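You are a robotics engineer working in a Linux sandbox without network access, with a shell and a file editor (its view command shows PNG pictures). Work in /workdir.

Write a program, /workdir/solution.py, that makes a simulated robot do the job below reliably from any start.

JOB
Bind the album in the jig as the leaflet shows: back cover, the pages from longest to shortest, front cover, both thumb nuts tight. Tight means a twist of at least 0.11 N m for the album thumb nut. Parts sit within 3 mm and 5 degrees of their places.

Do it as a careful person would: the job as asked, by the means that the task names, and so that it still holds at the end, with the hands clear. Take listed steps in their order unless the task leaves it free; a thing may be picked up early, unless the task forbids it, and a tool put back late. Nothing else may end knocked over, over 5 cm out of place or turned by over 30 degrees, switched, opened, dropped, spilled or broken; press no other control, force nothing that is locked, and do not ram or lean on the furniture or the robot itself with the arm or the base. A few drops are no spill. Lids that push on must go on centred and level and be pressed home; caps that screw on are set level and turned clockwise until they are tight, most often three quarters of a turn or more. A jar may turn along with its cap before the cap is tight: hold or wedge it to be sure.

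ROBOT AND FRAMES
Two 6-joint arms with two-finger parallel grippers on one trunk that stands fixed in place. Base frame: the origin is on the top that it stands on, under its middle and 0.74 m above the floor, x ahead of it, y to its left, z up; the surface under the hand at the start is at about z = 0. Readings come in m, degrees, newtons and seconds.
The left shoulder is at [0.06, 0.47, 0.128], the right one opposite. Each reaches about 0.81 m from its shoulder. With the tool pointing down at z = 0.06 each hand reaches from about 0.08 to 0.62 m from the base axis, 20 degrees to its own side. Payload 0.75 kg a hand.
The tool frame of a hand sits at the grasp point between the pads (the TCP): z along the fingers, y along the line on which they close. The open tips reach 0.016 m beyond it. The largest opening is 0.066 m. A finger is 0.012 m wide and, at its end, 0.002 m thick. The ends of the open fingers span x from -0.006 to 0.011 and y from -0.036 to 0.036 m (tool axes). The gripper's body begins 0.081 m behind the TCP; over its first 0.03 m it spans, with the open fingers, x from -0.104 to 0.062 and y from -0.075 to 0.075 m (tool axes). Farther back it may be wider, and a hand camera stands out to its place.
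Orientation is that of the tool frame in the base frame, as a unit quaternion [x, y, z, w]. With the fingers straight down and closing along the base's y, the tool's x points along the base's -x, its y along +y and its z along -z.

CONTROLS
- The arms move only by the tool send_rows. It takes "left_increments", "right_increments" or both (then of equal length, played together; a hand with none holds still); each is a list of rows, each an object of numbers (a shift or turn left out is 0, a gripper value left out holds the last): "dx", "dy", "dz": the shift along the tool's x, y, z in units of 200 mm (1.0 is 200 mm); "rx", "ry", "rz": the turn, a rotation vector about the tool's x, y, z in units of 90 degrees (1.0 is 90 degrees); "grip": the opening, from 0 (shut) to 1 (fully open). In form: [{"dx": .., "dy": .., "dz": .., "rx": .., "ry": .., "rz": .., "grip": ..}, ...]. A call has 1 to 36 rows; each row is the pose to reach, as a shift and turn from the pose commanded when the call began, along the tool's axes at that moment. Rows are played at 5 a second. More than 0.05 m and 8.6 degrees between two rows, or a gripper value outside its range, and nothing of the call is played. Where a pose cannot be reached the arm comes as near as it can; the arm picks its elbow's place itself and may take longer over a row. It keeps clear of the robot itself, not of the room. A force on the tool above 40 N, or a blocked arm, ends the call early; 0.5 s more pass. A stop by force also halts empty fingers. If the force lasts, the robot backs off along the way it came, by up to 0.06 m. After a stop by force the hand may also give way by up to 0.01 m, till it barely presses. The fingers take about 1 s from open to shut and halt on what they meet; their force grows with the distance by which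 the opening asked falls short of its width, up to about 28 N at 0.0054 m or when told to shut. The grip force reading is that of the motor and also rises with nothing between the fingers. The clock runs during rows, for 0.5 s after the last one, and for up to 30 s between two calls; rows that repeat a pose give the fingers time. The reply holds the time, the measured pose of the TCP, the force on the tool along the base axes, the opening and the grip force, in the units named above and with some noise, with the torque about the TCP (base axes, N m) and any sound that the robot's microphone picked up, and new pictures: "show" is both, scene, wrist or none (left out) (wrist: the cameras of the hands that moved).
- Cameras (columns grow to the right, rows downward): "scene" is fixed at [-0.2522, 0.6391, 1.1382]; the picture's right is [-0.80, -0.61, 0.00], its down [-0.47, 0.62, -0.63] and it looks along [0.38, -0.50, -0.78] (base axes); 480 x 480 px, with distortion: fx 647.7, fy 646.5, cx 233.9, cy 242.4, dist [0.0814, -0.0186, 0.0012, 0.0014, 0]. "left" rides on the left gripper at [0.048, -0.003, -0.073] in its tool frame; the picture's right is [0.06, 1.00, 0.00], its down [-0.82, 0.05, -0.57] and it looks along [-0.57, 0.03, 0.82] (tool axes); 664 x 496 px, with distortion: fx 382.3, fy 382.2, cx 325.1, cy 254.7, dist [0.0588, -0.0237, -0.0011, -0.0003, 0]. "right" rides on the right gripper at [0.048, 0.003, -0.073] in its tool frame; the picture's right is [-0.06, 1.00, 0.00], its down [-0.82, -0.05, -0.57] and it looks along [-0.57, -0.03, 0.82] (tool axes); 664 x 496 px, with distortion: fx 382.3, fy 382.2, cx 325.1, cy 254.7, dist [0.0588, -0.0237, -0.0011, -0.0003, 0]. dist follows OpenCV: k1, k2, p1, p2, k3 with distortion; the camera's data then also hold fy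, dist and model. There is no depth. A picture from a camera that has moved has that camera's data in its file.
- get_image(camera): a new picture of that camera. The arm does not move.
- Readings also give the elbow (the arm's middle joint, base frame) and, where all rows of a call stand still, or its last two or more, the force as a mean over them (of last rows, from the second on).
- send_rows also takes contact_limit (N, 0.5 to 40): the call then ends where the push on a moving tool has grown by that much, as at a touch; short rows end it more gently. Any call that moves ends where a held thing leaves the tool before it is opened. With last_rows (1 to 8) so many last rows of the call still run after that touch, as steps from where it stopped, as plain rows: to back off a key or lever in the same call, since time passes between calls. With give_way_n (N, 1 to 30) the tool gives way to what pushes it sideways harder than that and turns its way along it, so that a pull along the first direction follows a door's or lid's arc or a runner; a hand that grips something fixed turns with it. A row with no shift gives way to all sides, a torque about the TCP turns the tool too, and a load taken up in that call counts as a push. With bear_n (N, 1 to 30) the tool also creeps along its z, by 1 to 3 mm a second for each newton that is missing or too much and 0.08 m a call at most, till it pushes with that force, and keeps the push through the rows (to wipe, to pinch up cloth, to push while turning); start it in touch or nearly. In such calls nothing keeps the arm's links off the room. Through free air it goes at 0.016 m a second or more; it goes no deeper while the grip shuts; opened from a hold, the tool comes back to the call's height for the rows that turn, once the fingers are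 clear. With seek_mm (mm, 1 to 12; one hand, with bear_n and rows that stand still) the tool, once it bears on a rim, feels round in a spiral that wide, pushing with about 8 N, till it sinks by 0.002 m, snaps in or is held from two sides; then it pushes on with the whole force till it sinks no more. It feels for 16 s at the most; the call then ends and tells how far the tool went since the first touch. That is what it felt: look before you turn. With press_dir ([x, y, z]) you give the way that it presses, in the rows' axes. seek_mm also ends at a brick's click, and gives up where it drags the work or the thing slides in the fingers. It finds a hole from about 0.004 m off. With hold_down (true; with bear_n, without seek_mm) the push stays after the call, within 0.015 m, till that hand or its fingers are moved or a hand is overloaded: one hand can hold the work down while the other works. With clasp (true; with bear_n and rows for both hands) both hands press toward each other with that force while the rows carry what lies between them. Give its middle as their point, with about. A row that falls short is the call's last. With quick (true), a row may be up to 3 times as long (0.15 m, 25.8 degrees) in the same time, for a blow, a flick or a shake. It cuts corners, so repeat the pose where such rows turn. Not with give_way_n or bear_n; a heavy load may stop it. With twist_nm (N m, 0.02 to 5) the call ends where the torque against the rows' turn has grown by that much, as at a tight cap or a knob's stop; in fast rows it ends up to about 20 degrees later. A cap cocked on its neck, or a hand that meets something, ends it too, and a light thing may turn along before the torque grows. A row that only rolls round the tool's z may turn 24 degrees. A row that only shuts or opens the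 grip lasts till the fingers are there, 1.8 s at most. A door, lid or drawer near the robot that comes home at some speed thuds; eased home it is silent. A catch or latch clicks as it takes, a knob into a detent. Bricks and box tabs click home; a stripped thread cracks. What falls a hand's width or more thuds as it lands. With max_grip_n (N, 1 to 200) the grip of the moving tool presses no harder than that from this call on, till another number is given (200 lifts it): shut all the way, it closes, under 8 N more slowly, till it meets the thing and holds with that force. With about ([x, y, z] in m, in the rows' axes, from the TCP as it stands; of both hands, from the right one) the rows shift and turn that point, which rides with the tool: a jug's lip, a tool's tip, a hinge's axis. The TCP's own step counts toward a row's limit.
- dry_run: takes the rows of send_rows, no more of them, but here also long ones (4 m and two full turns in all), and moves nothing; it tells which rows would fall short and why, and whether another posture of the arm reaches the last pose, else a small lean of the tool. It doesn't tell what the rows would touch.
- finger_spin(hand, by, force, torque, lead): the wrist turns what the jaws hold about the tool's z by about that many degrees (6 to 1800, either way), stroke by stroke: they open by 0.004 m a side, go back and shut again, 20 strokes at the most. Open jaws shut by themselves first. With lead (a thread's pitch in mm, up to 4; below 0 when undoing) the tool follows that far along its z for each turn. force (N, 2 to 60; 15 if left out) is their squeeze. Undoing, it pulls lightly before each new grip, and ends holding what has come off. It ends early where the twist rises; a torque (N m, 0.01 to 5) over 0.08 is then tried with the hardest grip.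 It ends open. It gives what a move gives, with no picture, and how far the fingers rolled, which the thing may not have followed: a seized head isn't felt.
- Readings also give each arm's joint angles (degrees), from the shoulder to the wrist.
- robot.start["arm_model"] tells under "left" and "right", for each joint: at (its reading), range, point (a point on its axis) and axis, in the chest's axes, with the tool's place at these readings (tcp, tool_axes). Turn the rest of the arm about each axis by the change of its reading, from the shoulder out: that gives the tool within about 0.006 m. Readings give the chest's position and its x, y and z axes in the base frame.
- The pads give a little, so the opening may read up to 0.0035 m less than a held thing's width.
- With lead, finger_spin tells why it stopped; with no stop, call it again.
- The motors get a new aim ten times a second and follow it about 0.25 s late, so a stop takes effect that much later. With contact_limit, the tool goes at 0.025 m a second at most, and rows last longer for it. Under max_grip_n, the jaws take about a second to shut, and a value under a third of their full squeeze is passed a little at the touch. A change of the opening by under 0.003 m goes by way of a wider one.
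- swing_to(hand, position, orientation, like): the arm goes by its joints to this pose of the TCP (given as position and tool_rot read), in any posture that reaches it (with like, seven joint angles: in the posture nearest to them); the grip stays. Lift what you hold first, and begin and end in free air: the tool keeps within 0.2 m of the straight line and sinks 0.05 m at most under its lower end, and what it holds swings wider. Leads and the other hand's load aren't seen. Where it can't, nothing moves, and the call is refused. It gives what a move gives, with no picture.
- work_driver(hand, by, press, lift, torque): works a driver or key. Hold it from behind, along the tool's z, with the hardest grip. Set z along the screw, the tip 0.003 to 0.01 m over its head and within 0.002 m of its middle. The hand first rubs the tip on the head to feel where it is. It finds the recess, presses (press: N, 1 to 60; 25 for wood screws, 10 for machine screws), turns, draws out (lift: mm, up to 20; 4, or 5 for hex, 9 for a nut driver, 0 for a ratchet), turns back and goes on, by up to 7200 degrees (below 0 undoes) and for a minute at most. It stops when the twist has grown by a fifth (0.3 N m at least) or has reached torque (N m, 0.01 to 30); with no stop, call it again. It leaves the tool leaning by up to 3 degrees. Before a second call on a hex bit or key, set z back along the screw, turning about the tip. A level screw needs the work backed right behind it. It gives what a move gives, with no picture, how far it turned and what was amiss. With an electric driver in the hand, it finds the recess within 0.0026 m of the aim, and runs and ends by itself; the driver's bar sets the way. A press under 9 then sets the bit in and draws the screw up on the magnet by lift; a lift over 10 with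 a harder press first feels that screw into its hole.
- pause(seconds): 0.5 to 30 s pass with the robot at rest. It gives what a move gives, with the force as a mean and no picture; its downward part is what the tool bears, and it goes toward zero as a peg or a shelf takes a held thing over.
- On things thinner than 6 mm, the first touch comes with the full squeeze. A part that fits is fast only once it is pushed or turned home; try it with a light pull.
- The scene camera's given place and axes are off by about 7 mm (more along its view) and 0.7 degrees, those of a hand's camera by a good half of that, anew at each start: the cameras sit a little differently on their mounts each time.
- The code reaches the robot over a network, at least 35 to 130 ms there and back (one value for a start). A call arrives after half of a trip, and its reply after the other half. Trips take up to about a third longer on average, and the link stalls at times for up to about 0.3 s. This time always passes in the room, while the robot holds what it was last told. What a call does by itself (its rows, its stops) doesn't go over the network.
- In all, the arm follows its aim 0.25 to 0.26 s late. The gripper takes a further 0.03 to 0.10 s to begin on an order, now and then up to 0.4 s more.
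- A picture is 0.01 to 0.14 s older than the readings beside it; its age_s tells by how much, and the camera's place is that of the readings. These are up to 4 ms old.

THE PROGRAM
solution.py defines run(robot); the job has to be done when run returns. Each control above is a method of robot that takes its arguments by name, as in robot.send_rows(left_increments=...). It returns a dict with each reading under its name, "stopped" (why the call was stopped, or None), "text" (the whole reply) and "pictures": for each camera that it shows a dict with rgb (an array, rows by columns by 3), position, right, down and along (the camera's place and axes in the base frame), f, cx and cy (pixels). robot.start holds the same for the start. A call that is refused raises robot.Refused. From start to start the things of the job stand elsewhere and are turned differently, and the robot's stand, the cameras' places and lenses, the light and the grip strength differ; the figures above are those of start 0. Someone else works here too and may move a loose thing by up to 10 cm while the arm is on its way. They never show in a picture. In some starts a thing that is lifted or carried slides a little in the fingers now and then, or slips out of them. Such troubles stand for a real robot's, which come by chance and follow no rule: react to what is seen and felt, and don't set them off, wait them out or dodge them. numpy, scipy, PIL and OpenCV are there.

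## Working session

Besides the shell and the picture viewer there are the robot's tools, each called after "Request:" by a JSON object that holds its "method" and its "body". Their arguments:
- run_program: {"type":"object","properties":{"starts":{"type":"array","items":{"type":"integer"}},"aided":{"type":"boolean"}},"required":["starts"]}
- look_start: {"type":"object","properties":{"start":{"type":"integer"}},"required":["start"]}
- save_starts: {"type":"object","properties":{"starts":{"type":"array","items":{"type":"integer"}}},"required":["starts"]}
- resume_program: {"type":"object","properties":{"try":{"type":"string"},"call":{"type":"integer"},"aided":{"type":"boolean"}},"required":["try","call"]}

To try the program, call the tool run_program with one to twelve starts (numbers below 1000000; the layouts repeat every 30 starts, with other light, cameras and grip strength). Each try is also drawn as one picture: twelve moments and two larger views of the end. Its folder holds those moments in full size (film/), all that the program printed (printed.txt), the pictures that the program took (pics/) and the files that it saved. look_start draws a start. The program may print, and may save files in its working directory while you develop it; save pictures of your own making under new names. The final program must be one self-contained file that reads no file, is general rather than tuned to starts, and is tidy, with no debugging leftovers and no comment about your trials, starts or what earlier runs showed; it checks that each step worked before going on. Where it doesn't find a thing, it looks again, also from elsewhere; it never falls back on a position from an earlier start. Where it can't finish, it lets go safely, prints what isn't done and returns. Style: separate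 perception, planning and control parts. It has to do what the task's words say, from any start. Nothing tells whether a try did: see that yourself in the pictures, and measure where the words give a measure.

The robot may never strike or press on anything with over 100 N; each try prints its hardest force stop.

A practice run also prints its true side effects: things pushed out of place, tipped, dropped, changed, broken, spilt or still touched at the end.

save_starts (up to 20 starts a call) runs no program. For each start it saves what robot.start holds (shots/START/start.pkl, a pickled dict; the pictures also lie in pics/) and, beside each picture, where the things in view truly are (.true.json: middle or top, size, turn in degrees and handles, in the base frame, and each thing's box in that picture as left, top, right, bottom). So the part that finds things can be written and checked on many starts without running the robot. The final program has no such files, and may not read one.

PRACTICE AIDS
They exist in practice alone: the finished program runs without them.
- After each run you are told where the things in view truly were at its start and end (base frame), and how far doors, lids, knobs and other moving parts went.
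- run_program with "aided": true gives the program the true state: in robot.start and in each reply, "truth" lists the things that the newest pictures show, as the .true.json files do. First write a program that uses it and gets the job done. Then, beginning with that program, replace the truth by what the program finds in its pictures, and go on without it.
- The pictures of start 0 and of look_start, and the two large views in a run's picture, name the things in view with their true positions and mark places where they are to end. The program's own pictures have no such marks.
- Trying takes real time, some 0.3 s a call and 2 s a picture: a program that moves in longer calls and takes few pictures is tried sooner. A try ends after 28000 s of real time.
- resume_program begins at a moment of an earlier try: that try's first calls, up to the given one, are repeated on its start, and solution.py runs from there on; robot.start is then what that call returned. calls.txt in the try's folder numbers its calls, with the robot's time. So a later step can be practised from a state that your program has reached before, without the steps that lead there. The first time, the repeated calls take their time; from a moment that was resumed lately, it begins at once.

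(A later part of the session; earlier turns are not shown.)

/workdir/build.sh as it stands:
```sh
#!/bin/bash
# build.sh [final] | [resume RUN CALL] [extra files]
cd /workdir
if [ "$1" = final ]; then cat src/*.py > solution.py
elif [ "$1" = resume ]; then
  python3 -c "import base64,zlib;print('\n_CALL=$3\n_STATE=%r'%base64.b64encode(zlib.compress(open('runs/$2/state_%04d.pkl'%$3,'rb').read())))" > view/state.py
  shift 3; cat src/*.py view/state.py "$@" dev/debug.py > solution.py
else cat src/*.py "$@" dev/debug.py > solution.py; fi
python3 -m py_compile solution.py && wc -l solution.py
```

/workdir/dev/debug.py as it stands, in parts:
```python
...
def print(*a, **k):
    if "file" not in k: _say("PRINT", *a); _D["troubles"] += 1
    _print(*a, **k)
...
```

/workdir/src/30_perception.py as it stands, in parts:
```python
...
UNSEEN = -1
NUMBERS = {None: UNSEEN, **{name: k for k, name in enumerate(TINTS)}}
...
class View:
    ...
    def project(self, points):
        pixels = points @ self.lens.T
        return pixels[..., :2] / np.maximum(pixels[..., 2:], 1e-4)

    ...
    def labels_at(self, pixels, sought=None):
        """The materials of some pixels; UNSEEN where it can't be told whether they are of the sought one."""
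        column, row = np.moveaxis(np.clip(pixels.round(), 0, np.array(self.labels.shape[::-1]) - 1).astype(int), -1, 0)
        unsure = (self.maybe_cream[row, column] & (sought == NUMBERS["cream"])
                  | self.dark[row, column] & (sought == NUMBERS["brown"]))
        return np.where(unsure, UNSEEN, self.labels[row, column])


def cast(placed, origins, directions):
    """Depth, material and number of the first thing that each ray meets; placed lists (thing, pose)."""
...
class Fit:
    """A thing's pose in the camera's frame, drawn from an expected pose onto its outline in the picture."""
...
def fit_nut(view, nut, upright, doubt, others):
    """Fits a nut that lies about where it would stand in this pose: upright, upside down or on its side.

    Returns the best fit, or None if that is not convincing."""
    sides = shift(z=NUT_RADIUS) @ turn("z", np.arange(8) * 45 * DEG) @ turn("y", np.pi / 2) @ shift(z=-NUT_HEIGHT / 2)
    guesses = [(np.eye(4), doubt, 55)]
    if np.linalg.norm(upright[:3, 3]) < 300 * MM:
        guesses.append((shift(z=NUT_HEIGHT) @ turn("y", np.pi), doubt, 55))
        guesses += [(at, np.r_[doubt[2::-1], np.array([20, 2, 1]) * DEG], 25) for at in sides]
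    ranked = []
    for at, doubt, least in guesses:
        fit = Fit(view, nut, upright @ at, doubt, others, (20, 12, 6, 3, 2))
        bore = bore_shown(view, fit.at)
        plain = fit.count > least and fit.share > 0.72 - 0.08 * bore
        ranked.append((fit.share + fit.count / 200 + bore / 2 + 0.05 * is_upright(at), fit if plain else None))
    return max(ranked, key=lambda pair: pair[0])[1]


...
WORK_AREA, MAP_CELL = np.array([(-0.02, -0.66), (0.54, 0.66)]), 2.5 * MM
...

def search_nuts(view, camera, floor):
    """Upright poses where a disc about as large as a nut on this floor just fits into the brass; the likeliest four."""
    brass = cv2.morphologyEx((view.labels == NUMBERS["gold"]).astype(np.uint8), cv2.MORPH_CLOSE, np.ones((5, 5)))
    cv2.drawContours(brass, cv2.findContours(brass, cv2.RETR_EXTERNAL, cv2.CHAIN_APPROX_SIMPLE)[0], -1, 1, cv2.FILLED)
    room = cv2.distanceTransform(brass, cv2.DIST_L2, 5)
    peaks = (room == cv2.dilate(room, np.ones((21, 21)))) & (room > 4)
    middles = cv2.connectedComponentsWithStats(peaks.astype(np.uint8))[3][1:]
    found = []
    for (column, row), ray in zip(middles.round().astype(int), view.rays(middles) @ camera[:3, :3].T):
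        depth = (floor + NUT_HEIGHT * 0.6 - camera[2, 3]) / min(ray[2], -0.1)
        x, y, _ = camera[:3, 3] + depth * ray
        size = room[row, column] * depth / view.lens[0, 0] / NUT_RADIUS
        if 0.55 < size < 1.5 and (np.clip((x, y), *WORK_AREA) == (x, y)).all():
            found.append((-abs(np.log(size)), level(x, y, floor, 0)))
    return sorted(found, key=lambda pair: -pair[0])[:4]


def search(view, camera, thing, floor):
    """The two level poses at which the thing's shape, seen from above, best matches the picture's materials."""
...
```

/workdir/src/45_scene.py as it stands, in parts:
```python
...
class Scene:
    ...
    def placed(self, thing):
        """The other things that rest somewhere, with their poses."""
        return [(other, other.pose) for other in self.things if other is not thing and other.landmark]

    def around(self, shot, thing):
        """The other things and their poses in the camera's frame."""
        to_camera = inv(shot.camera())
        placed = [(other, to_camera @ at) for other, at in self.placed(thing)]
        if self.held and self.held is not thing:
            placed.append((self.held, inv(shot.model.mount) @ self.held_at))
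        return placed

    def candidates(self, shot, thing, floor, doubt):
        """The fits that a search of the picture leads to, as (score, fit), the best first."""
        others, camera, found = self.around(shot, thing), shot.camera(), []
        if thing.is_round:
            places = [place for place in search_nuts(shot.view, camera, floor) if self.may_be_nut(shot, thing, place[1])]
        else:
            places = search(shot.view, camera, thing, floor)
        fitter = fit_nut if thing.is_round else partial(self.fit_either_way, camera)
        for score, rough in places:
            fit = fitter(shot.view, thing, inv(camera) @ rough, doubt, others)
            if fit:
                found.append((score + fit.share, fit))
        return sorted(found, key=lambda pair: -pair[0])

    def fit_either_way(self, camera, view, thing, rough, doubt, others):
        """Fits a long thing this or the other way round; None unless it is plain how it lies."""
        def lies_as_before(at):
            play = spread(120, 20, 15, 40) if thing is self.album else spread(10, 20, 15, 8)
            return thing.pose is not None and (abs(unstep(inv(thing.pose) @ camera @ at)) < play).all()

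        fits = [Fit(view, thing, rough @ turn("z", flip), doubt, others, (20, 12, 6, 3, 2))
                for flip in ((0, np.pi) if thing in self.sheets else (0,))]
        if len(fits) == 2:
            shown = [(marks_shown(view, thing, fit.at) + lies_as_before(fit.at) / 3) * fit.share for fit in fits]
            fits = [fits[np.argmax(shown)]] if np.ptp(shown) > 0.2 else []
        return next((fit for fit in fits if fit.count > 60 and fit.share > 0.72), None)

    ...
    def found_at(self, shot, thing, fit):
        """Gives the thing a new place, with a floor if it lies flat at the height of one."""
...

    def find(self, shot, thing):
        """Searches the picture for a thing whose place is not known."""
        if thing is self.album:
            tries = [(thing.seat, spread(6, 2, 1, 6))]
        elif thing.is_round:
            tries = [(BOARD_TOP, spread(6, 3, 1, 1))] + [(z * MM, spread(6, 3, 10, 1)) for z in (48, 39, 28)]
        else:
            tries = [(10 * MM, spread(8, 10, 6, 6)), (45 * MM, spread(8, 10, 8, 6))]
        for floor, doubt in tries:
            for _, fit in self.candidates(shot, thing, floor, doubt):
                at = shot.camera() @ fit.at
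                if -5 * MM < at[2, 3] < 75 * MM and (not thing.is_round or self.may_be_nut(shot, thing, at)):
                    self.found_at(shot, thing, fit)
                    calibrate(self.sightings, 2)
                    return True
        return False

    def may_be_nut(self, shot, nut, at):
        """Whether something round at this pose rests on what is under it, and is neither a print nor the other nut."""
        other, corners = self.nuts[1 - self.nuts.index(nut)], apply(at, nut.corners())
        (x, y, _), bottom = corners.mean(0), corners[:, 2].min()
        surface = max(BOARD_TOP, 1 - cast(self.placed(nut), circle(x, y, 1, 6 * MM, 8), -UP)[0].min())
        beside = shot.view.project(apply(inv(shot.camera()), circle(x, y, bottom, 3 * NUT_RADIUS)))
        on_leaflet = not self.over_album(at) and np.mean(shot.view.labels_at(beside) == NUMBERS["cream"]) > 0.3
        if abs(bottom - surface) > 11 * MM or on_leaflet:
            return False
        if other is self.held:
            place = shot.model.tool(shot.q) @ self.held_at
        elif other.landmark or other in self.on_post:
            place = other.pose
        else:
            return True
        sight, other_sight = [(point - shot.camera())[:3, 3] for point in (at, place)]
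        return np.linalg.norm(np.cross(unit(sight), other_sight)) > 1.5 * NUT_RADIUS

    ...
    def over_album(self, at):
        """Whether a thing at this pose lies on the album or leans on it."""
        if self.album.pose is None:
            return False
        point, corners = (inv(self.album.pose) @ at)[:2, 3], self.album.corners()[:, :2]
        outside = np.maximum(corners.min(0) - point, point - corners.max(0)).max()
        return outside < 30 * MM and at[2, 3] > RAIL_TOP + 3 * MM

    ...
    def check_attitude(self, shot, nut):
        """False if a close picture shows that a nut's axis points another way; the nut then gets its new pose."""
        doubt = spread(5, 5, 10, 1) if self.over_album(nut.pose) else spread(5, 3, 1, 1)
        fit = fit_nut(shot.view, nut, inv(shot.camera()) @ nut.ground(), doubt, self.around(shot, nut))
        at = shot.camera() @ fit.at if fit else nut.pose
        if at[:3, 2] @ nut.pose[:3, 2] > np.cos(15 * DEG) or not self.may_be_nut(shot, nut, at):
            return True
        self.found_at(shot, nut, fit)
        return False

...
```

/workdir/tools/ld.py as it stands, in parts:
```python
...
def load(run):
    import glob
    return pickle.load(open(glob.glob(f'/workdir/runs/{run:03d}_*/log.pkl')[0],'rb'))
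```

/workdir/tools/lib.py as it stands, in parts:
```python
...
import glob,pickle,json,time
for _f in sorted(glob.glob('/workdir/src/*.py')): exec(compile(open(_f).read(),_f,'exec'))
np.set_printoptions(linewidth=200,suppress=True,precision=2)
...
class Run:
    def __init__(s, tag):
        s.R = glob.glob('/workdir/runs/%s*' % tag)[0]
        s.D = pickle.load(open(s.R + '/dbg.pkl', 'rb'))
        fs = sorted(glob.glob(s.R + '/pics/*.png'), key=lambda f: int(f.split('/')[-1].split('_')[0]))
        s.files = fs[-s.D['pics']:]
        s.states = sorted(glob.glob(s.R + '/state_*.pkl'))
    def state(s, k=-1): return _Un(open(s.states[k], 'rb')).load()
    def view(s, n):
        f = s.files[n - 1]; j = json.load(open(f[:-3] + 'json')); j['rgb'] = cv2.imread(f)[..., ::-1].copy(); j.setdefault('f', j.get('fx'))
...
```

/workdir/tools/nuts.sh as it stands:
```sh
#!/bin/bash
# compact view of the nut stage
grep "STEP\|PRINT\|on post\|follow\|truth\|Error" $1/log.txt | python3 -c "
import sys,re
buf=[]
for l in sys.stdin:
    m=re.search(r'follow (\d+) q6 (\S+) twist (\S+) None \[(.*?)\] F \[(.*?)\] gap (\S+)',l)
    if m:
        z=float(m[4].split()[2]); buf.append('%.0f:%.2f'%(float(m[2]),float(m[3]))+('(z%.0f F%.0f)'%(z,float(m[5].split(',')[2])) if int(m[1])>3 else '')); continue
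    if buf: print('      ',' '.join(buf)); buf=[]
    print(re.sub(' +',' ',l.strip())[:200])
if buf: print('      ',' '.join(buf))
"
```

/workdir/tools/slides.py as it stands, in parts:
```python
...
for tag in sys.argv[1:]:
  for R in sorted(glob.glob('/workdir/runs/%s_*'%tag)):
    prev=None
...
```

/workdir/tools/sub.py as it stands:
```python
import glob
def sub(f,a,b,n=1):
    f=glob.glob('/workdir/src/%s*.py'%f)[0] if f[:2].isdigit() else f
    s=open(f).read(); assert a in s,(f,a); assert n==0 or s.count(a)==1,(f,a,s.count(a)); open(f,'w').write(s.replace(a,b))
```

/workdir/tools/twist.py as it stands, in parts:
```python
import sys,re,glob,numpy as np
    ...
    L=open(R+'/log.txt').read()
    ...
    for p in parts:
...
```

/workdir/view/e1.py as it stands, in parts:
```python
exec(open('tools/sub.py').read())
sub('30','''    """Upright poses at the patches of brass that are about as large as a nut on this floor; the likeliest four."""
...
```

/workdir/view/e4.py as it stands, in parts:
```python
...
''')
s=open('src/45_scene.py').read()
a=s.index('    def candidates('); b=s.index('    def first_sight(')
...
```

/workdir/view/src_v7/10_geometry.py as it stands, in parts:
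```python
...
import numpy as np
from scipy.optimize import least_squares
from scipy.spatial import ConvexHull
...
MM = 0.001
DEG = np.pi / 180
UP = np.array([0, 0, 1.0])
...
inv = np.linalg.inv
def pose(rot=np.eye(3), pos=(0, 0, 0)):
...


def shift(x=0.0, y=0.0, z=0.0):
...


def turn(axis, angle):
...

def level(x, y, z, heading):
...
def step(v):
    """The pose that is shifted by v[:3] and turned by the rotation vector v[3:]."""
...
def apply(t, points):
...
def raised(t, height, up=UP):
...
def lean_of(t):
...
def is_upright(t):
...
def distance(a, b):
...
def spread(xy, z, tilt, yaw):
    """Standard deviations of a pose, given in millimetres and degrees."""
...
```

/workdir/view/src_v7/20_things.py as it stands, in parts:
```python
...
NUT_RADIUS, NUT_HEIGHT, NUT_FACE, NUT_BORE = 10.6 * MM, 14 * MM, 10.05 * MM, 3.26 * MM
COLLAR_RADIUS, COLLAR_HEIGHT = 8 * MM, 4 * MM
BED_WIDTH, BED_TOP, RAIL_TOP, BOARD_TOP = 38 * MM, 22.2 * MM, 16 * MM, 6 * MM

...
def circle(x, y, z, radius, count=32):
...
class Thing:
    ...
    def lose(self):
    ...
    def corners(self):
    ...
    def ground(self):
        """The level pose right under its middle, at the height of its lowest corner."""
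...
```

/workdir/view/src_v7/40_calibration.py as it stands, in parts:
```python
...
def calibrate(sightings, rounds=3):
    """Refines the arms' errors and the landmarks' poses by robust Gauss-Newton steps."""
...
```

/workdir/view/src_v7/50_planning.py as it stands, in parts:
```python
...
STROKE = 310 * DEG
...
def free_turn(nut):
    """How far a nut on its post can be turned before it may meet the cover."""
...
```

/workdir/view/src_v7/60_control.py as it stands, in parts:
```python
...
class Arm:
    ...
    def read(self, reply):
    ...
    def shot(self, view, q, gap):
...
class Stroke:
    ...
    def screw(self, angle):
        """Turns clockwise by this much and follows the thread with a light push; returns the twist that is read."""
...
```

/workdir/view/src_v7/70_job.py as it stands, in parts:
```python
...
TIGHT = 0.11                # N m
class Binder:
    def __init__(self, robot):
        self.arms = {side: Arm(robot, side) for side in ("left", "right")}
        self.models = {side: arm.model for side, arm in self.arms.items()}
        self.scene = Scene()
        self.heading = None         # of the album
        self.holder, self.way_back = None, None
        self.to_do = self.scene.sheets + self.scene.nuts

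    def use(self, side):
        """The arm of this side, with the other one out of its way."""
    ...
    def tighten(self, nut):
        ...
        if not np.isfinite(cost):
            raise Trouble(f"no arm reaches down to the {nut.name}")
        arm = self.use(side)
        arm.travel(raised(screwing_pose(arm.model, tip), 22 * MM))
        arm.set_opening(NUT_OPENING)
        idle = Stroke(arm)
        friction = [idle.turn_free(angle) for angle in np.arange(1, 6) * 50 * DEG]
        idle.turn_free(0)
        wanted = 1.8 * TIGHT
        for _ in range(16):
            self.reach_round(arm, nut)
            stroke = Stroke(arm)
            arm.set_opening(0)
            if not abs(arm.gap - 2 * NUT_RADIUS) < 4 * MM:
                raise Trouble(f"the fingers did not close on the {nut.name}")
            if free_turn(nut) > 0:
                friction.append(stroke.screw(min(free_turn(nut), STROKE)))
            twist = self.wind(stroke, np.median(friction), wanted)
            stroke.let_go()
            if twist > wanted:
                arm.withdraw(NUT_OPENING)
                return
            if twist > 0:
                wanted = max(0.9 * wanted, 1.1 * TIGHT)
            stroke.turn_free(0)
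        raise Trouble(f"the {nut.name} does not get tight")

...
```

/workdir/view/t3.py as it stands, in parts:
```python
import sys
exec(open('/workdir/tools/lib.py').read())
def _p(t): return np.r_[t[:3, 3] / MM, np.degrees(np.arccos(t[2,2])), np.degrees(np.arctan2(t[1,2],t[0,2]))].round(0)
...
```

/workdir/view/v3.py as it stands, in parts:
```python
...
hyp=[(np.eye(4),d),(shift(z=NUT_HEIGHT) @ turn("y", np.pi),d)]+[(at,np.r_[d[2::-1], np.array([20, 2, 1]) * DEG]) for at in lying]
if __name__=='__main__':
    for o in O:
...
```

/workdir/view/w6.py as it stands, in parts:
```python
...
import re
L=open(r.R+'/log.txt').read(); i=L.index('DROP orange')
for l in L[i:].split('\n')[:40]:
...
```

View /workdir/view/a.png

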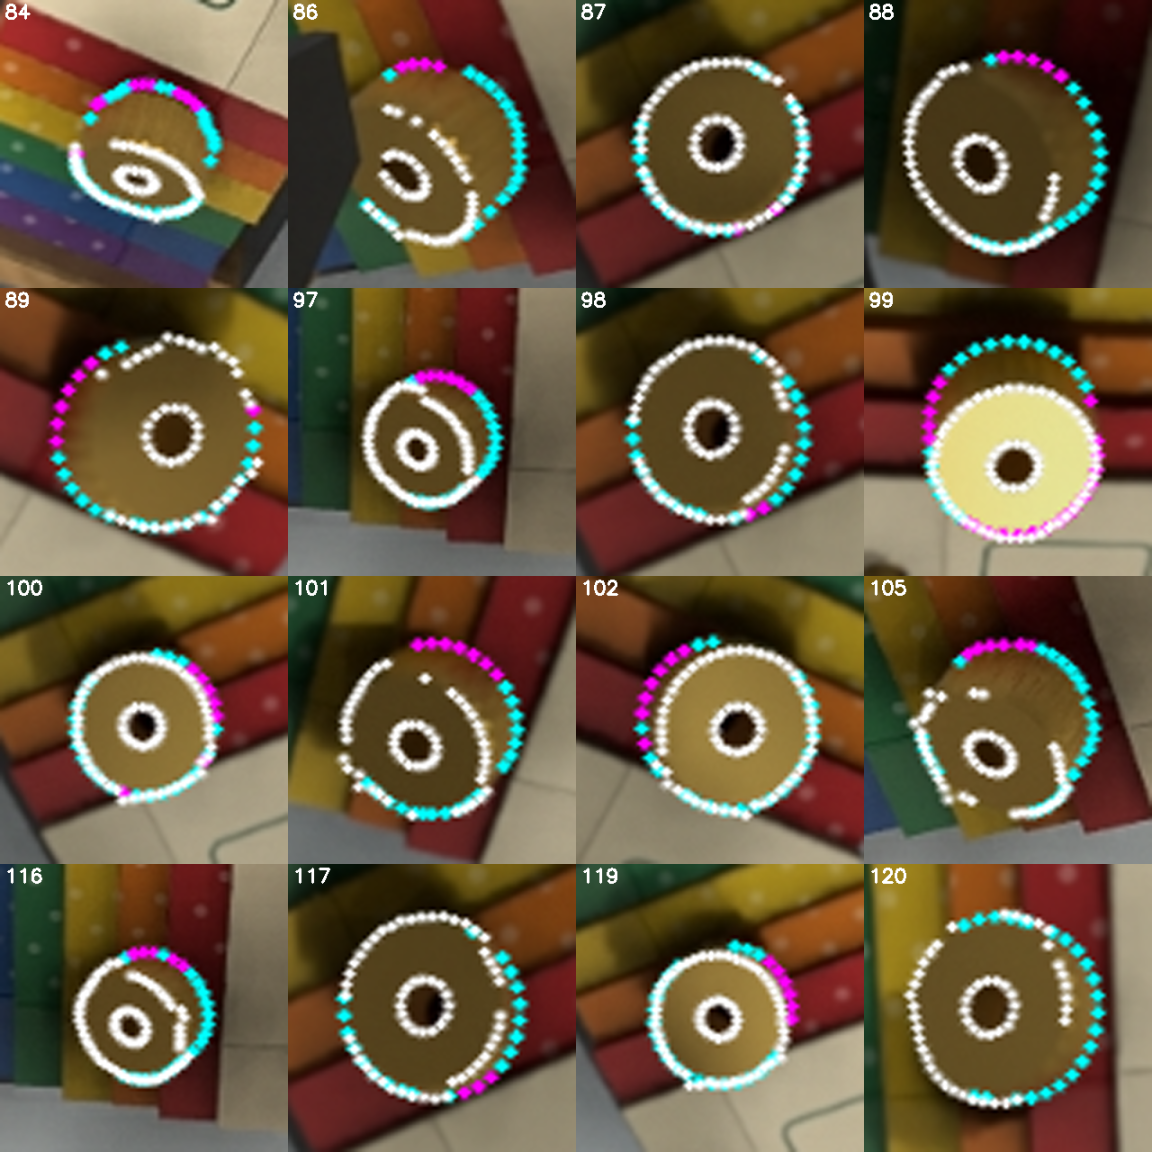

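```bash
cd /workdir && sed -n 1,20p src/10_geometry.py && cat > view/e2.py <<'E'
exec(open('tools/sub.py').read())
sub('30','''def search_nuts(view, camera, floor):
    """Upright poses where a disc about as large as a nut on this floor just fits into the brass; the likeliest four."""
''','''def surface_under(placed, points):
    """How high the placed things reach under some points; elsewhere a board may be there."""
    return np.maximum(BOARD_TOP, 1 - cast(placed, points * (1, 1, 0) + UP, -UP)[0])


def standing(placed, middle):
    """The pose of a nut that stands with its middle here, tilted as the placed things under its collar make it."""
    rim = circle(0, 0, 1, COLLAR_RADIUS, 24)
    *slope, _ = linprog(UP, -rim, -surface_under(placed, middle + rim), bounds=[(-0.5, 0.5)] * 2 + [(0, 1)]).x
    return shift(*middle) @ step(np.array([0, 0, 0, slope[1], -slope[0], 0])) @ shift(z=-NUT_MIDDLE)


def search_nuts(view, camera, placed):
    """Upright poses where a disc about as large as a nut just fits into the brass; the likeliest four."""
''')
sub('30','''        depth = (floor + NUT_HEIGHT * 0.6 - camera[2, 3]) / min(ray[2], -0.1)
        x, y, _ = camera[:3, 3] + depth * ray
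        size = room[row, column] * depth / view.lens[0, 0] / NUT_RADIUS
        if 0.55 < size < 1.5 and (np.clip((x, y), *WORK_AREA) == (x, y)).all():
            found.append((-abs(np.log(size)), level(x, y, floor, 0)))
''','''        heights = NUT_MIDDLE + np.arange(50, 5, -1) * MM
        depths = (heights - camera[2, 3]) / min(ray[2], -0.1)
        line = camera[:3, 3] + np.outer(depths, ray)
        k = np.argmax(heights - surface_under(placed, line) < NUT_MIDDLE + 0.5 * MM)
        size = room[row, column] * depths[k] / view.lens[0, 0] / NUT_RADIUS
        if 0.55 < size < 1.5 and (np.clip(line[k, :2], *WORK_AREA) == line[k, :2]).all():
            found.append((-abs(np.log(size)), standing(placed, line[k])))
''')
sub('30','''    guesses = [(np.eye(4), doubt, 55)]
    if np.linalg.norm(upright[:3, 3]) < 300 * MM:
        guesses.append((shift(z=NUT_HEIGHT) @ turn("y", np.pi), doubt, 55))
        guesses += [(at, np.r_[doubt[2::-1], np.array([20, 2, 1]) * DEG], 25) for at in sides]
    ranked = []
    for at, doubt, least in guesses:
        fit = Fit(view, nut, upright @ at, doubt, others, (20, 12, 6, 3, 2))
''','''    near, far = (6, 3, 2), (20, 12, 6, 3, 2)
    guesses = [(np.eye(4), doubt, reaches, 55) for reaches in (near, far)]
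    if np.linalg.norm(upright[:3, 3]) < 300 * MM:
        guesses += [(shift(z=NUT_HEIGHT) @ turn("y", np.pi), *guess[1:]) for guess in guesses]
        guesses += [(at, np.r_[doubt[2::-1], np.array([20, 2, 1]) * DEG], far, 25) for at in sides]
    ranked = []
    for at, doubt, reaches, least in guesses:
        fit = Fit(view, nut, upright @ at, doubt, others, reaches)
''')
sub('20','''COLLAR_RADIUS, COLLAR_HEIGHT = 8 * MM, 4 * MM
''','''COLLAR_RADIUS, COLLAR_HEIGHT, NUT_MIDDLE = 8 * MM, 4 * MM, 8 * MM
''')
sub('10','import least_squares','import least_squares, linprog')
s=open('src/45_scene.py').read()
a=s.index('    def candidates('); b=s.index('    def fit_either_way')
s=s[:a]+'''    def candidates(self, shot, thing, floor, doubt):
        """The fits that a search of the picture for the jig or a sheet leads to, as (score, fit), the best first."""
        others, camera = self.around(shot, thing), shot.camera()
        fits = [(score, self.fit_either_way(camera, shot.view, thing, inv(camera) @ rough, doubt, others))
                for score, rough in search(shot.view, camera, thing, floor)]
        return sorted([(score + fit.share, fit) for score, fit in fits if fit], key=lambda pair: -pair[0])

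'''+s[b:]
a=s.index('    def find(self'); b=s.index('    def may_be_nut')
s=s[:a]+'''    def fits_for(self, shot, thing):
        """The fits that may show a thing, the likeliest first."""
        if thing.is_round:
            for _, rough in search_nuts(shot.view, shot.camera(), self.placed(thing)):
                yield self.may_be_nut(shot, thing, rough) and self.nut_near(shot, thing, rough)
            return
        tries = [(10 * MM, spread(8, 10, 6, 6)), (45 * MM, spread(8, 10, 8, 6))]
        for floor, doubt in [(thing.seat, spread(6, 2, 1, 6))] if thing is self.album else tries:
            yield from (fit for _, fit in self.candidates(shot, thing, floor, doubt))

    def find(self, shot, thing):
        """Searches the picture for a thing whose place is not known."""
        for fit in self.fits_for(shot, thing):
            if fit and -5 * MM < (shot.camera() @ fit.at)[2, 3] < 75 * MM:
                self.found_at(shot, thing, fit)
                calibrate(self.sightings, 2)
                return True
        return False

    def nut_near(self, shot, nut, upright):
        """The fit of a nut that lies about where it would stand in this pose, or None."""
        doubt = spread(5, 2, 5, 1) if lean_of(upright) > 3 * DEG else spread(5, 3, 1, 1)
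        fit = fit_nut(shot.view, nut, inv(shot.camera()) @ upright, doubt, self.around(shot, nut))
        return fit if fit and self.may_be_nut(shot, nut, shot.camera() @ fit.at) else None

'''+s[b:]
a=s.index('        doubt = spread(5, 5, 10, 1) if self.over_album(nut.pose)'); b=s.index('        self.found_at(shot, nut, fit)\n        return False')
s=s[:a]+'''        middle = raised(nut.ground(), NUT_MIDDLE)[:3, 3]
        fit = self.nut_near(shot, nut, standing(self.placed(nut), middle))
        if not fit or (inv(nut.pose) @ shot.camera() @ fit.at)[2, 2] > np.cos(15 * DEG):
            return True
'''+s[b:]
s=s.replace('''        (x, y, _), bottom = corners.mean(0), corners[:, 2].min()
        surface = max(BOARD_TOP, 1 - cast(self.placed(nut), circle(x, y, 1, 6 * MM, 8), -UP)[0].min())
''','''        (x, y, _), bottom = corners.mean(0), corners[:, 2].min()
        surface = surface_under(self.placed(nut), circle(x, y, 0, 6 * MM, 8)).max()
''')
open('src/45_scene.py','w').write(s)
E
python3 view/e2.py; grep -n partial src/*.py; python3 view/t2.py 041_start97 -1 84 122; echo; python3 view/t2.py 040_start8 -1 111 133; echo;  python3 view/t2.py 040_start5 -1 95 115; grep -A0 "thumb nut middle" runs/040_start5/printed.txt | head -2
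```

```text
from functools import partial
from itertools import product

import cv2
import numpy as np
from scipy.optimize import least_squares
from scipy.spatial import ConvexHull
from scipy.spatial.transform import Rotation

MM = 0.001
DEG = np.pi / 180
UP = np.array([0, 0, 1.0])


# ======================================================================================
# Geometry: poses are 4 x 4 matrices (or stacks of them), in metres and radians
# ======================================================================================

inv = np.linalg.inv

src/10_geometry.py:1:from functools import partial
84 [238. -10.  45.  22. -91.] mid [238.16 -12.28  51.42] dist 240 1.5s
85 [239. -10.  45.  23. -91.] mid [238.73 -12.42  51.53] dist 221 1.4s
86 [239. -11.  43.  23. -91.] mid [238.8  -13.23  49.37] dist 193 0.7s
88 [237. -10.  48.  24. -90.] mid [237.15 -12.85  53.89] dist 181 1.3s
89 [230. -15.  53.  84.  10.] mid [237.1  -14.08  53.74] dist 177 2.2s
97 [237.  -9.  47.  24. -91.] mid [236.63 -11.9   53.55] dist 255 1.4s
98 [238. -11.  48.  25. -88.] mid [237.74 -13.6   54.02] dist 199 1.4s
100 [237. -12.  49.  25. -86.] mid [237.09 -14.5   54.91] dist 220 1.1s
101 [237. -10.  47.  26. -89.] mid [236.73 -13.12  53.07] dist 192 2.6s
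102 [238. -10.  46.  25. -94.] mid [238.22 -13.31  52.61] dist 191 1.5s
103 [239. -10.  44.  22. -91.] mid [238.68 -13.08  50.55] dist 226 1.2s
104 [239. -10.  45.  22. -91.] mid [238.62 -12.69  51.31] dist 195 1.1s
105 [238.  -9.  45.  23. -92.] mid [237.64 -12.11  51.71] dist 190 1.1s
116 [236.  -9.  48.  25. -89.] mid [236.04 -12.06  54.16] dist 254 1.4s
117 [238. -11.  48.  24. -88.] mid [237.68 -13.92  54.07] dist 196 1.3s
118 [238. -10.  45.  25. -87.] mid [238.33 -12.75  51.81] dist 205 1.1s
119 [238. -11.  47.  26. -97.] mid [237.85 -13.6   53.78] dist 230 1.3s
120 [238. -10.  46.  25. -85.] mid [238.06 -13.15  52.84] dist 188 1.1s
121 [237.  -9.  45.  24. -88.] mid [237.55 -12.14  50.97] dist 215 1.1s
122 [237. -12.  49.  26. -86.] mid [237.06 -14.68  54.86] dist 230 1.2s

111 [ 353. -114.   31.   15. -151.] mid [ 351.38 -114.44   37.67] dist 215 1.3s
113 [ 351. -116.   42.  164.   97.] mid [ 350.89 -113.88   35.26] dist 162 1.5s
114 [ 351. -116.   44.  161.   88.] mid [ 351.38 -113.46   36.89] dist 255 1.1s
116 [ 351. -110.   36.   17.  -89.] mid [ 351.37 -112.05   42.89] dist 158 1.4s
117 [ 351. -116.   42.  165.   90.] mid [ 351.26 -113.92   34.95] dist 108 1.6s
119 [ 351. -113.   34.   18. -122.] mid [ 350.24 -115.11   41.15] dist 156 1.5s
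120 [ 349. -113.   34.   19.  -90.] mid [ 349.02 -115.24   40.62] dist 117 1.5s
126 [348. -28.  64. 147.  14.] mid [351.41 -26.91  57.6 ] dist 198 1.5s
129 [348. -28.  64. 144.  15.] mid [351.46 -26.91  58.5 ] dist 202 1.6s
131 [347. -28.  65. 139.  11.] mid [351.85 -27.23  59.72] dist 163 1.6s
133 [348. -27.  62. 153.  12.] mid [350.93 -26.7   55.85] dist 151 1.4s

95 [ 260. -121.   30.    0. -100.] mid [ 259.86 -121.13   37.05] dist 238 1.2s
96 [ 260. -120.   28.    0.   70.] mid [ 259.7  -119.74   35.29] dist 210 1.3s
98 [ 261. -120.   25.    0.   -4.] mid [ 260.57 -120.3    31.51] dist 272 1.4s
104 [ 259. -120.   31.    0.   81.] mid [ 258.51 -120.17   37.94] dist 286 1.2s
106 [ 260. -118.   30.    0.  145.] mid [ 260.   -117.82   36.92] dist 297 0.4s
114 [ 260. -121.   30.    0.  -83.] mid [ 259.69 -121.08   36.97] dist 240 1.4s
115 [ 260. -120.   28.    0.   33.] mid [ 260.01 -120.12   34.52] dist 210 1.5s
```

```bash
cd /workdir && sed -i '/^from functools import partial$/d' src/10_geometry.py && nproc && cat > tools/nutreg.py <<'E'
import sys,re
exec(open('/workdir/tools/lib.py').read())
from multiprocessing import Pool
def _p(t): return np.r_[t[:3, 3] / MM, np.degrees(np.arccos(t[2,2]))].round(0)
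def one(R):
    tag=R.split('/')[-1]; 
    r=Run.__new__(Run); r.R=R; r.D=pickle.load(open(R+'/dbg.pkl','rb'))
    r.files=sorted(glob.glob(R+'/pics/*.png'), key=lambda f:int(f.split('/')[-1].split('_')[0]))[-r.D['pics']:]; r.states=sorted(glob.glob(R+'/state_*.pkl'))
    steps=[(int(m[1]),m[2]) for m in re.finditer(r'p(\d+)\] STEP (.*)',open(R+'/log.txt').read())]
    out=[]; hits=0; tried=0; b0=r.state(0); real=[n.pose[:3,3] for n in b0.scene.nuts if n.landmark]
    first_nut=[i for i,s in enumerate(steps) if 'nut' in s[1]][0]
    for n in list(range(1,11))+list(range(11,steps[first_nut][0],3))+list(range(steps[first_nut][0]+1,steps[first_nut][0]+4)):
        k=max([0]+[i for i,s in enumerate(steps) if s[0]<n])
        b=r.state(min(k,len(r.states)-1)); sc=b.scene; s=r.shot(n,b)
        if n>steps[first_nut][0]+1:
            nut=sc.nuts[0]
            if nut.landmark and not sc.check_attitude(s,nut): out.append('%s pic %d attitude %s'%(tag,n,_p(nut.pose)))
            continue
        for nut in sc.nuts: nut.lose()
        for nut in sc.nuts:
            if sc.find(s,nut):
                d=min(np.linalg.norm(nut.pose[:3,3]-p) for p in real)
                if d>8*MM or lean_of(nut.pose)>10*DEG or not is_upright(nut.pose): out.append('%s pic %d %s off %.0f dist %.0f'%(tag,n,_p(nut.pose),d/MM,distance(s.camera(),nut.pose)/MM))
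                elif n<=10: hits+=1
    return tag,hits,out
if __name__=='__main__':
    with Pool(os.cpu_count()) as p:
        res=p.map(one,[R for t in sys.argv[1:] for R in sorted(glob.glob('/workdir/runs/%s_*'%t))],1)
    print([h for _,h,_ in res])
    for _,_,o in res:
        for l in o: print(l)
E
time timeout 570 python3 tools/nutreg.py 041
```

```text
2
[8, 5, 7, 5, 6, 4, 5, 7, 9, 7, 8, 6]
041_start103 pic 14 [215. 169.   4.   0.] off 10 dist 202
real	2m13.369s
user	4m11.501s
sys	0m1.608s
```

```bash
cd /workdir && sed 's#/workdir/src/#/workdir/view/src_v7/#' tools/lib.py > view/lib_old.py && sed 's#/workdir/tools/lib.py#/workdir/view/lib_old.py#' tools/nutreg.py > view/nutreg_old.py && timeout 280 python3 view/nutreg_old.py 041; grep -n "thumb nut" runs/041_start103/log.txt | grep -E "noticed|PICK|find" | head -8 | cut -c1-250
```

```text
[8, 5, 7, 5, 6, 4, 5, 7, 9, 7, 9, 6]
25:[ 67.4 c32 p10]   find first thumb nut pic 1 False
26:[ 67.4 c32 p10]   find first thumb nut pic 2 [ 214.8  -222.76   12.16    0.61    0.  ]
27:[ 67.4 c32 p10]   find second thumb nut pic 1 False
28:[ 67.4 c32 p10]   find second thumb nut pic 2 False
29:[ 67.4 c32 p10]   find second thumb nut pic 3 [218.49 163.69  11.04   0.05   0.  ]
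571:[577.5 c408 p79] PICK first thumb nut right [ 215.34 -222.45   12.25   13.37    0.  ] grip [ -0.   0. -21.   0.   0.   0.] cost 0.0 lean 0
638:[641.5 c457 p87]   noticed [('front cover', array([259.77,  -0.42,  44.66, -18.95,   0.03])), ('first thumb nut', array([236.69,  26.62,  53.  ,  71.  ,   0.  ]))] misfits [1.82 0.89]
653:[650.8 c466 p88]   noticed [('front cover', array([259.81,  -0.25,  44.67, -18.94,   0.03])), ('first thumb nut', array([236.73,  26.66,  53.72,  68.4 ,   0.01]))] misfits [2.88 2.02]
```

```bash
cd /workdir && cat > view/t4.py <<'E'
exec(open('/workdir/tools/lib.py').read())
WORK_AREA[1,0]=0.9
for tag in ('041_start97','040_start8','040_start5','040_start22','040_start29'):
  r=Run(tag); b=r.state(-1); sc=b.scene; nut=sc.nuts[0]; nut.lose(); res=[]
  for n in list(range(1,11))+list(range(80,r.D['pics']+1)):
    s=r.shot(n,b)
    for _,at in search_nuts(s.view,s.camera(),sc.placed(nut)):
        if at[0,3]>0.42:
            beside = s.view.project(apply(inv(s.camera()), circle(*at[:3,3], 3 * NUT_RADIUS))); L=s.view.labels_at(beside)
            f=fit_nut(s.view,nut,inv(s.camera())@at,spread(5,3,1,1),[])
            res.append('%d:x%.0f c%.2f u%.2f %s'%(n,at[0,3]/MM,np.mean(L==NUMBERS['cream']),np.mean(L==UNSEEN),'FIT' if f else ''))
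  print(tag,res)
E
timeout 280 python3 view/t4.py
```

```text
041_start97 ['7:x582 c0.75 u0.25 ', '90:x554 c1.00 u0.00 FIT', '90:x645 c0.53 u0.25 ', '106:x555 c0.94 u0.00 FIT', '106:x648 c0.38 u0.25 ', '108:x607 c0.56 u0.00 ', '109:x670 c0.41 u0.19 ', '109:x669 c0.34 u0.25 ', '109:x572 c1.00 u0.00 FIT', '109:x676 c0.38 u0.28 ']
040_start8 ['98:x711 c0.84 u0.00 ']
040_start5 ['98:x611 c0.91 u0.00 FIT', '106:x614 c0.97 u0.00 FIT', '114:x657 c0.41 u0.41 ']
040_start22 []
040_start29 ['2:x567 c0.69 u0.28 ']
```

```bash
cd /workdir && n=$(grep -n "not seen in the fingers" runs/041_start105/log.txt | cut -d: -f1); sed -n $((n-14)),$((n+8))p runs/041_start105/log.txt | cut -c1-200; tools/nuts.sh runs/041_start105 | tail -5; python3 tools/twist.py 041
```

```text
[112.9 c39 p12]   move l to [320.2   97.44  58.78 172.24  15.  ] err [-0.75 -1.04  0.35 -0.17 -0.08 -0.06] F [0.5, -0.4, 3.5]
[113.9 c41 p13]     fit jig 0.96 25/25 d [ 0.12 -0.63  0.03  0.03  0.01  0.02] sd [1.9  1.7  1.86 0.89 0.93 0.72]
[113.9 c41 p13]     fit back cover 0.99 210/211 d [-0.01 -0.07  0.31 -0.11 -0.1  -0.08] sd [0.13 0.03 0.1  0.14 0.07 0.05]
[113.9 c41 p13]     fit red page 0.99 70/70 d [ 0.21  0.23 -0.07  0.01  0.09  0.42] sd [1.92 0.64 0.83 0.62 0.8  0.46]
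[113.9 c41 p13]   noticed [('jig', array([330.79, -78.66,  -0.03,  90.09,   0.01]))] misfits [0.79 1.01 1.35]
[116.1 c42 p13]   move l to [320.25  97.36  53.7  172.2   15.  ] err [-1.11 -1.93  1.29  0.17 -0.2   0.02] F [0.1, -1.4, 2.7]
[117.1 c43 p13]   move l to [320.25  97.36  49.39 172.2   15.  ] err [-0.86 -0.95  0.08  0.21 -0.07  0.16] F [0.6, -1.8, 2.4]
[118.1 c44 p13]   move l to [320.25  97.36  43.79 172.2   15.  ] err [ 0.29  0.02  0.47  0.22 -0.05  0.18] F [-0.1, -2.1, 3.4]
[118.1 c44 p13]   lowered, left 0.5
[119.3 c45 p13]   move l to [320.25  97.36  37.53 172.2   15.  ] err [-0.39  1.02 -1.98 -0.55  0.57  0.18] F [-0.8, 1.0, 1.9]
[120.2 c46 p13]   move l to [320.25  97.36  30.79 172.2   15.  ] err [-0.01 -0.94  0.14  0.34  0.19 -0.01] F [0.0, 0.5, 2.8]
[120.2 c46 p13]   lowered, left 0.1
[121.9 c47 p13]   opening l 0 -> 0.0548 30.0
[123.4 c48 p13]   move l to [321.06  96.89  50.97 172.43  15.05] err [-1.26  1.73 -0.19 -0.14  0.1   0.05] F [-0.1, 0.4, -4.4]
[124.4 c50 p14] PRINT the back cover is not seen in the fingers
[127.9 c52 p14]   opening l 66 -> 0.0658 0.0
[129.9 c53 p14]   move l to [320.87  97.02 115.   172.19  15.07] err [-0.95  2.25 -0.85 -0.35  0.18 -0.26] F [-0.8, 0.5, -4.6]
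[129.9 c53 p14] STEP back cover
[133.8 c54 p14]   move l to [305.61 142.99 170.   126.92   0.  ] err [ 0.28 -1.21 -0.65  0.11 -0.44  0.23] F [1.0, -2.9, -2.5]
[134.9 c56 p15]   find back cover pic 15 [338.59  96.29  16.01  -7.65   0.  ]
[139.4 c57 p15]   move l to [333.04  -9.35 115.    90.08  15.  ] err [ 2.11  2.82 -1.94 -0.25  0.58 -0.46] F [-6.5, 9.4, -1.6]
[140.4 c59 p16]     fit jig 0.97 218/227 d [ 0.19  0.28 -0.46  0.01 -0.02  0.08] sd [0.16 0.13 0.2  0.33 0.1  0.05]
[140.4 c59 p16]     fit purple page 0.95 72/76 d [ 0.64  2.98  0.65 -0.1  -0.15  0.68] sd [0.25 1.42 0.46 0.36 0.28 0.73]
       -99:0.11 -84:0.13 -69:0.09 -54:0.11 -39:0.10 -24:0.11 -9:0.10 6:0.14 21:0.13 36:0.06 51:0.11 66:0.14 81:0.13 96:0.11 111:0.13 126:0.06 141:0.10 156:0.12 156:0.12 -151:-0.06(z71 F-0)
[1045.8 c730 p117] on post [348.83 -14.72 48.52 -71.45 0.01] height 0.8 in hand [-0.76 0.97 22.95] off post [-1.09 -0.06 -8.76]
       -137:0.10 -122:0.08 -106:0.12 -91:0.08 -76:0.11 -61:0.02 -46:0.08 -31:0.06 -16:0.13 -1:0.07 14:0.11 29:0.10 44:0.08 59:0.09 74:0.10 89:0.10 104:0.14 118:0.11 134:0.08 148:0.08 164:0.10 164:0.06 -150:-0.08(z68 F-1)
[1070.7 c757 p118] on post [348.76 -14.56 47.53 -66.93 0.01] height -0.2 in hand [-0.58 0.97 20.65] off post [-1.13 0.12 -9.76]
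       -136:0.15 -121:0.25 -106:0.38 -106:0.27
start100 fr 0.06 last 0.15 0.08 -0.02 0.24 0.26 h 0.3 n12 | fr 0.07 last 0.09 0.13 0.19 0.11 0.33 h 0.6 n12
start101 fr 0.09 last 0.06 0.10 0.08 0.12 0.37 h -0.0 n12 | fr 0.08 last -0.04 0.10 0.17 0.14 0.34 h 0.3 n10
start102 fr 0.10 last 0.18 0.09 0.15 0.17 0.36 h -0.1 n11 | fr 0.09 last 0.15 0.06 0.20 0.14 0.28 h -0.2 n10
start103 fr 0.08 last 0.05 0.13 0.18 0.21 0.08 h 1.5 n13 | fr 0.07 last  h 2.8 n2 | fr 0.05 last 0.17 0.27 h 0.8 n2 | fr 0.07 last 0.23 0.13 0.13 0.23 0.14 h -0.1 n12
start104 fr 0.07 last 0.14 0.02 0.04 0.21 0.26 h 0.1 n11 | fr 0.08 last 0.16 0.09 0.12 0.23 0.30 h -0.2 n11
start105 fr 0.09 last 0.15 0.07 0.12 0.16 0.31 h -0.1 n12 | fr 0.08 last 0.02 -0.02 0.07 0.17 0.31 h -0.2 n11
start106 fr 0.06 last 0.12 0.21 0.16 0.21 0.31 h -0.0 n11 | fr 0.07 last 0.11 0.06 0.17 0.13 0.33 h -0.3 n10
start107 fr 0.10 last 0.12 -0.02 0.07 0.22 0.34 h 0.3 n11 | fr 0.08 last 0.19 0.19 0.17 0.12 0.28 h -0.1 n12
start108 fr 0.10 last 0.04 0.02 0.07 0.16 0.30 h 0.6 n9 | fr 0.09 last 0.13 0.06 0.08 0.26 0.37 h -0.2 n11
_start97 
_start98 fr 0.11 last 0.12 0.23 0.14 0.15 0.28 h -0.3 n10 | fr 0.07 last 0.07 0.17 0.06 0.11 0.29 h 0.8 n12
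_start99 fr 0.08 last 0.10 0.14 0.06 0.17 0.28 h -0.1 n11 | fr 0.09 last 0.04 -0.03 0.10 0.20 0.26 h 0.7 n11
```

```bash
cd /workdir && tools/nuts.sh runs/041_start103 | cut -c1-260 | tail -62 | head -40; cat tools/twist.py
```

```text
[413.1 c275 p54] STEP orange page
[464.0 c321 p62] STEP red page
[521.7 c365 p70] STEP front cover
[565.8 c404 p78] STEP first thumb nut
[623.1 c447 p86] STEP first thumb nut
       -104:0.04 -54:0.08 -4:0.05 46:0.07 96:0.08 -153:-0.02(z101 F0)
[641.5 c457 p87] on post [236.69 26.62 53. 71. 0. ] height 5.3 in hand [-0.62 -1.16 48.07] off post [-1.57 0.09 -4.18]
[650.8 c466 p88] on post [236.73 26.66 53.72 68.4 0.01] height 6.0 in hand [ 0.21 -0.39 21.86] off post [-1.57 -0.04 -3.46]
       156:0.06(z74 F2) 156:0.05 -153:-0.07(z75 F-1)
[663.1 c473 p89] on post [236.65 26.04 53.33 71.39 0.01] height 5.6 in hand [ 0.01 0.11 21.37] off post [-1.61 -0.63 -3.86]
       157:0.10(z74 F2) 157:0.10 -152:-0.03(z74 F-0)
[675.2 c480 p90] on post [236.3 25.94 52.04 64.99 0.01] height 4.3 in hand [-0.56 0.21 21.47] off post [-1.92 -0.7 -5.16]
       157:0.08(z72 F2) 157:0.11 -152:-0.03(z71 F-2)
[687.4 c487 p91] on post [236.7 26.46 52.09 72.96 0.01] height 4.4 in hand [ 0.83 -0.68 18.82] off post [-1.5 -0.17 -5.11]
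[694.0 c493 p92] on post [236.73 26.3 51.85 68.9 0.01] height 4.1 in hand [ 0.69 -0.17 22.94] off post [-1.45 -0.33 -5.36]
       155:0.12(z73 F1) 156:0.04 -153:-0.08(z73 F0)
[706.2 c500 p93] on post [236.53 26.35 50.55 73.51 0.01] height 2.8 in hand [-1.33 -0.18 22.8 ] off post [-1.64 -0.3 -6.67]
       156:0.08(z72 F3) 156:0.06 -153:-0.07(z72 F-1)
[718.7 c507 p94] on post [236.57 26.42 49.98 66.98 0.01] height 2.3 in hand [ 0.81 -0.46 22.6 ] off post [-1.59 -0.23 -7.24]
       156:0.08(z73 F1) 156:0.08 -152:-0.01(z71 F1)
[730.8 c514 p95] on post [236.53 26.44 48.92 71.85 0.01] height 1.2 in hand [-1.32 0.04 21.62] off post [-1.63 -0.21 -8.32]
       -148:0.07 -133:0.09 -117:0.10 -103:0.07 -88:0.08 -73:0.12 -58:0.06 -43:0.08 -27:0.10 -12:0.03 3:0.08 18:0.13 33:0.08 48:0.12 63:0.06 78:0.12 93:0.06 108:0.09 122:0.10 138:0.07 152:0.13 153:0.13 -152:-0.09(z69 F0)
[755.7 c541 p96] on post [236.78 27.02 49.19 68.8 0.01] height 1.5 in hand [ 0.8 0.31 19.7 ] off post [-1.36 0.37 -8.05]
[763.4 c548 p97] on post [236.42 26.51 48.52 75.18 0. ] height 0.8 in hand [ 0.24 0.12 22.87] off post [-1.7 -0.11 -8.72]
       -140:0.13 -125:0.21 -110:0.26 -95:0.29 -80:0.16 -79:0.22 -153:-0.03(z70 F-1)
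[773.2 c559 p98] on post [236.68 27.4 48.02 86.75 0.01] height 0.3 in hand [ 0.87 -2.91 22.15] off post [-1.45 0.75 -9.22]
[781.7 c567 p99] on post [237.01 27.91 49.18 79.53 0.01] height 1.5 in hand [-0.13 0.98 21.84] off post [-1.13 1.24 -8.06]
[785.5 c569 p99] PRINT the right arm stopped: stopped in row 5 (right hand): the held thing left the tool; the commanded pose is now the measured one
[790.0 c572 p99] STEP first thumb nut
       -105:0.09 -54:0.08 -5:0.07 45:0.06 95:0.07 -154:-0.10(z99 F-1)
[806.1 c582 p100] on post [236.8 29.65 48.72 84.06 0. ] height 1.0 in hand [ 1.06 -0.97 50.19] off post [-0.32 2.08 -8.49]
[815.2 c591 p101] on post [237.58 30.16 50.52 79.17 0. ] height 2.8 in hand [ 2.16 0.2 20.94] off post [-1. 1.87 -6.73]
[819.3 c593 p101] PRINT the right arm stopped: stopped in row 7 (right hand): the held thing left the tool; the commanded pose is now the measured one
[823.8 c596 p101] STEP first thumb nut
       -106:0.03 -55:0.08 -5:0.07 44:0.05 94:0.05 -154:-0.05(z102 F1)
[839.7 c606 p102] on post [235.69 28.12 47.03 77.89 0. ] height -0.7 in hand [-0.61 1.59 55.07] off post [ -1.7 0.12 -10.22]
[847.2 c613 p103] on post [235.71 28.52 48.54 68.75 0.01] height 0.8 in hand [ 0.79 0.26 20.66] off post [-1.42 0.54 -8.7 ]
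       -141:0.23 -126:0.32 -125:0.16
[856.7 c621 p103] STEP second thumb nut
[914.7 c665 p111] STEP second thumb nut
import sys,re,glob,numpy as np
for R in sorted(glob.glob('/workdir/runs/%s_*'%sys.argv[1])):
    L=open(R+'/log.txt').read()
    parts=re.split(r'\] STEP ',L); out=[]
    for p in parts:
        f=re.findall(r'follow (\d+) q6 (\S+) twist (\S+) None',p)
        if not f: continue
        small=[float(t) for n,q,t in f if int(n)==1]
        fr=np.median([float(t) for n,q,t in f[:5]]+[float(t) for n,q,t in f[5:] if int(n)>3 and float(t)>0.02])
        h=re.findall(r'height (\S+) in hand',p)
        out.append('fr %.2f last %s h %s n%d'%(fr,' '.join('%.2f'%(t-fr) for t in small[-6:-1]),h[-1] if h else '',len(h)))
    print(R[-8:],' | '.join(out))
```

```bash
cd /workdir && cat > view/e3.py <<'E'
exec(open('tools/sub.py').read())
sub('70','''        self.to_do = self.scene.sheets + self.scene.nuts
''','''        self.to_do = self.scene.sheets + self.scene.nuts
        self.slips = dict.fromkeys(self.scene.nuts, 0)      # of the fingers on a nut that resists
''')
sub('70','''        wanted = 1.8 * TIGHT
        for _ in range(16):
''','''        for _ in range(16):
''')
sub('70','''            if free_turn(nut) > 0:
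                friction.append(stroke.screw(min(free_turn(nut), STROKE)))
''','''            if free_turn(nut) > 0 and not self.slips[nut]:
                friction.append(stroke.screw(min(free_turn(nut), STROKE)))
            wanted = TIGHT * max(1.8 * 0.9 ** self.slips[nut], 1.1)
''')
sub('70','''            if twist > 0:
                wanted = max(0.9 * wanted, 1.1 * TIGHT)
''','''            self.slips[nut] += twist > 0
''')
E
python3 view/e3.py; cat > view/p97.py <<'E'

def _patch(b):
    b.slips = dict.fromkeys(b.scene.nuts, 0)
    n = b.scene.nuts[0]; b.scene.sightings = [s for s in b.scene.sightings if s.landmark is not n.landmark]; n.lose(); n.last_pose = shift(0.22, -0.03, 0.08)
E
./build.sh resume 041_start97 502 view/p97.py; sed -n 498,504p runs/041_start97/calls.txt | cut -c1-120
```

```text
2009 solution.py
498 802.2 s get_image
499 808.0 s send_rows
500 813.5 s send_rows
501 814.6 s pause
502 814.7 s get_image
503 821.7 s send_rows
504 826.1 s send_rows
```

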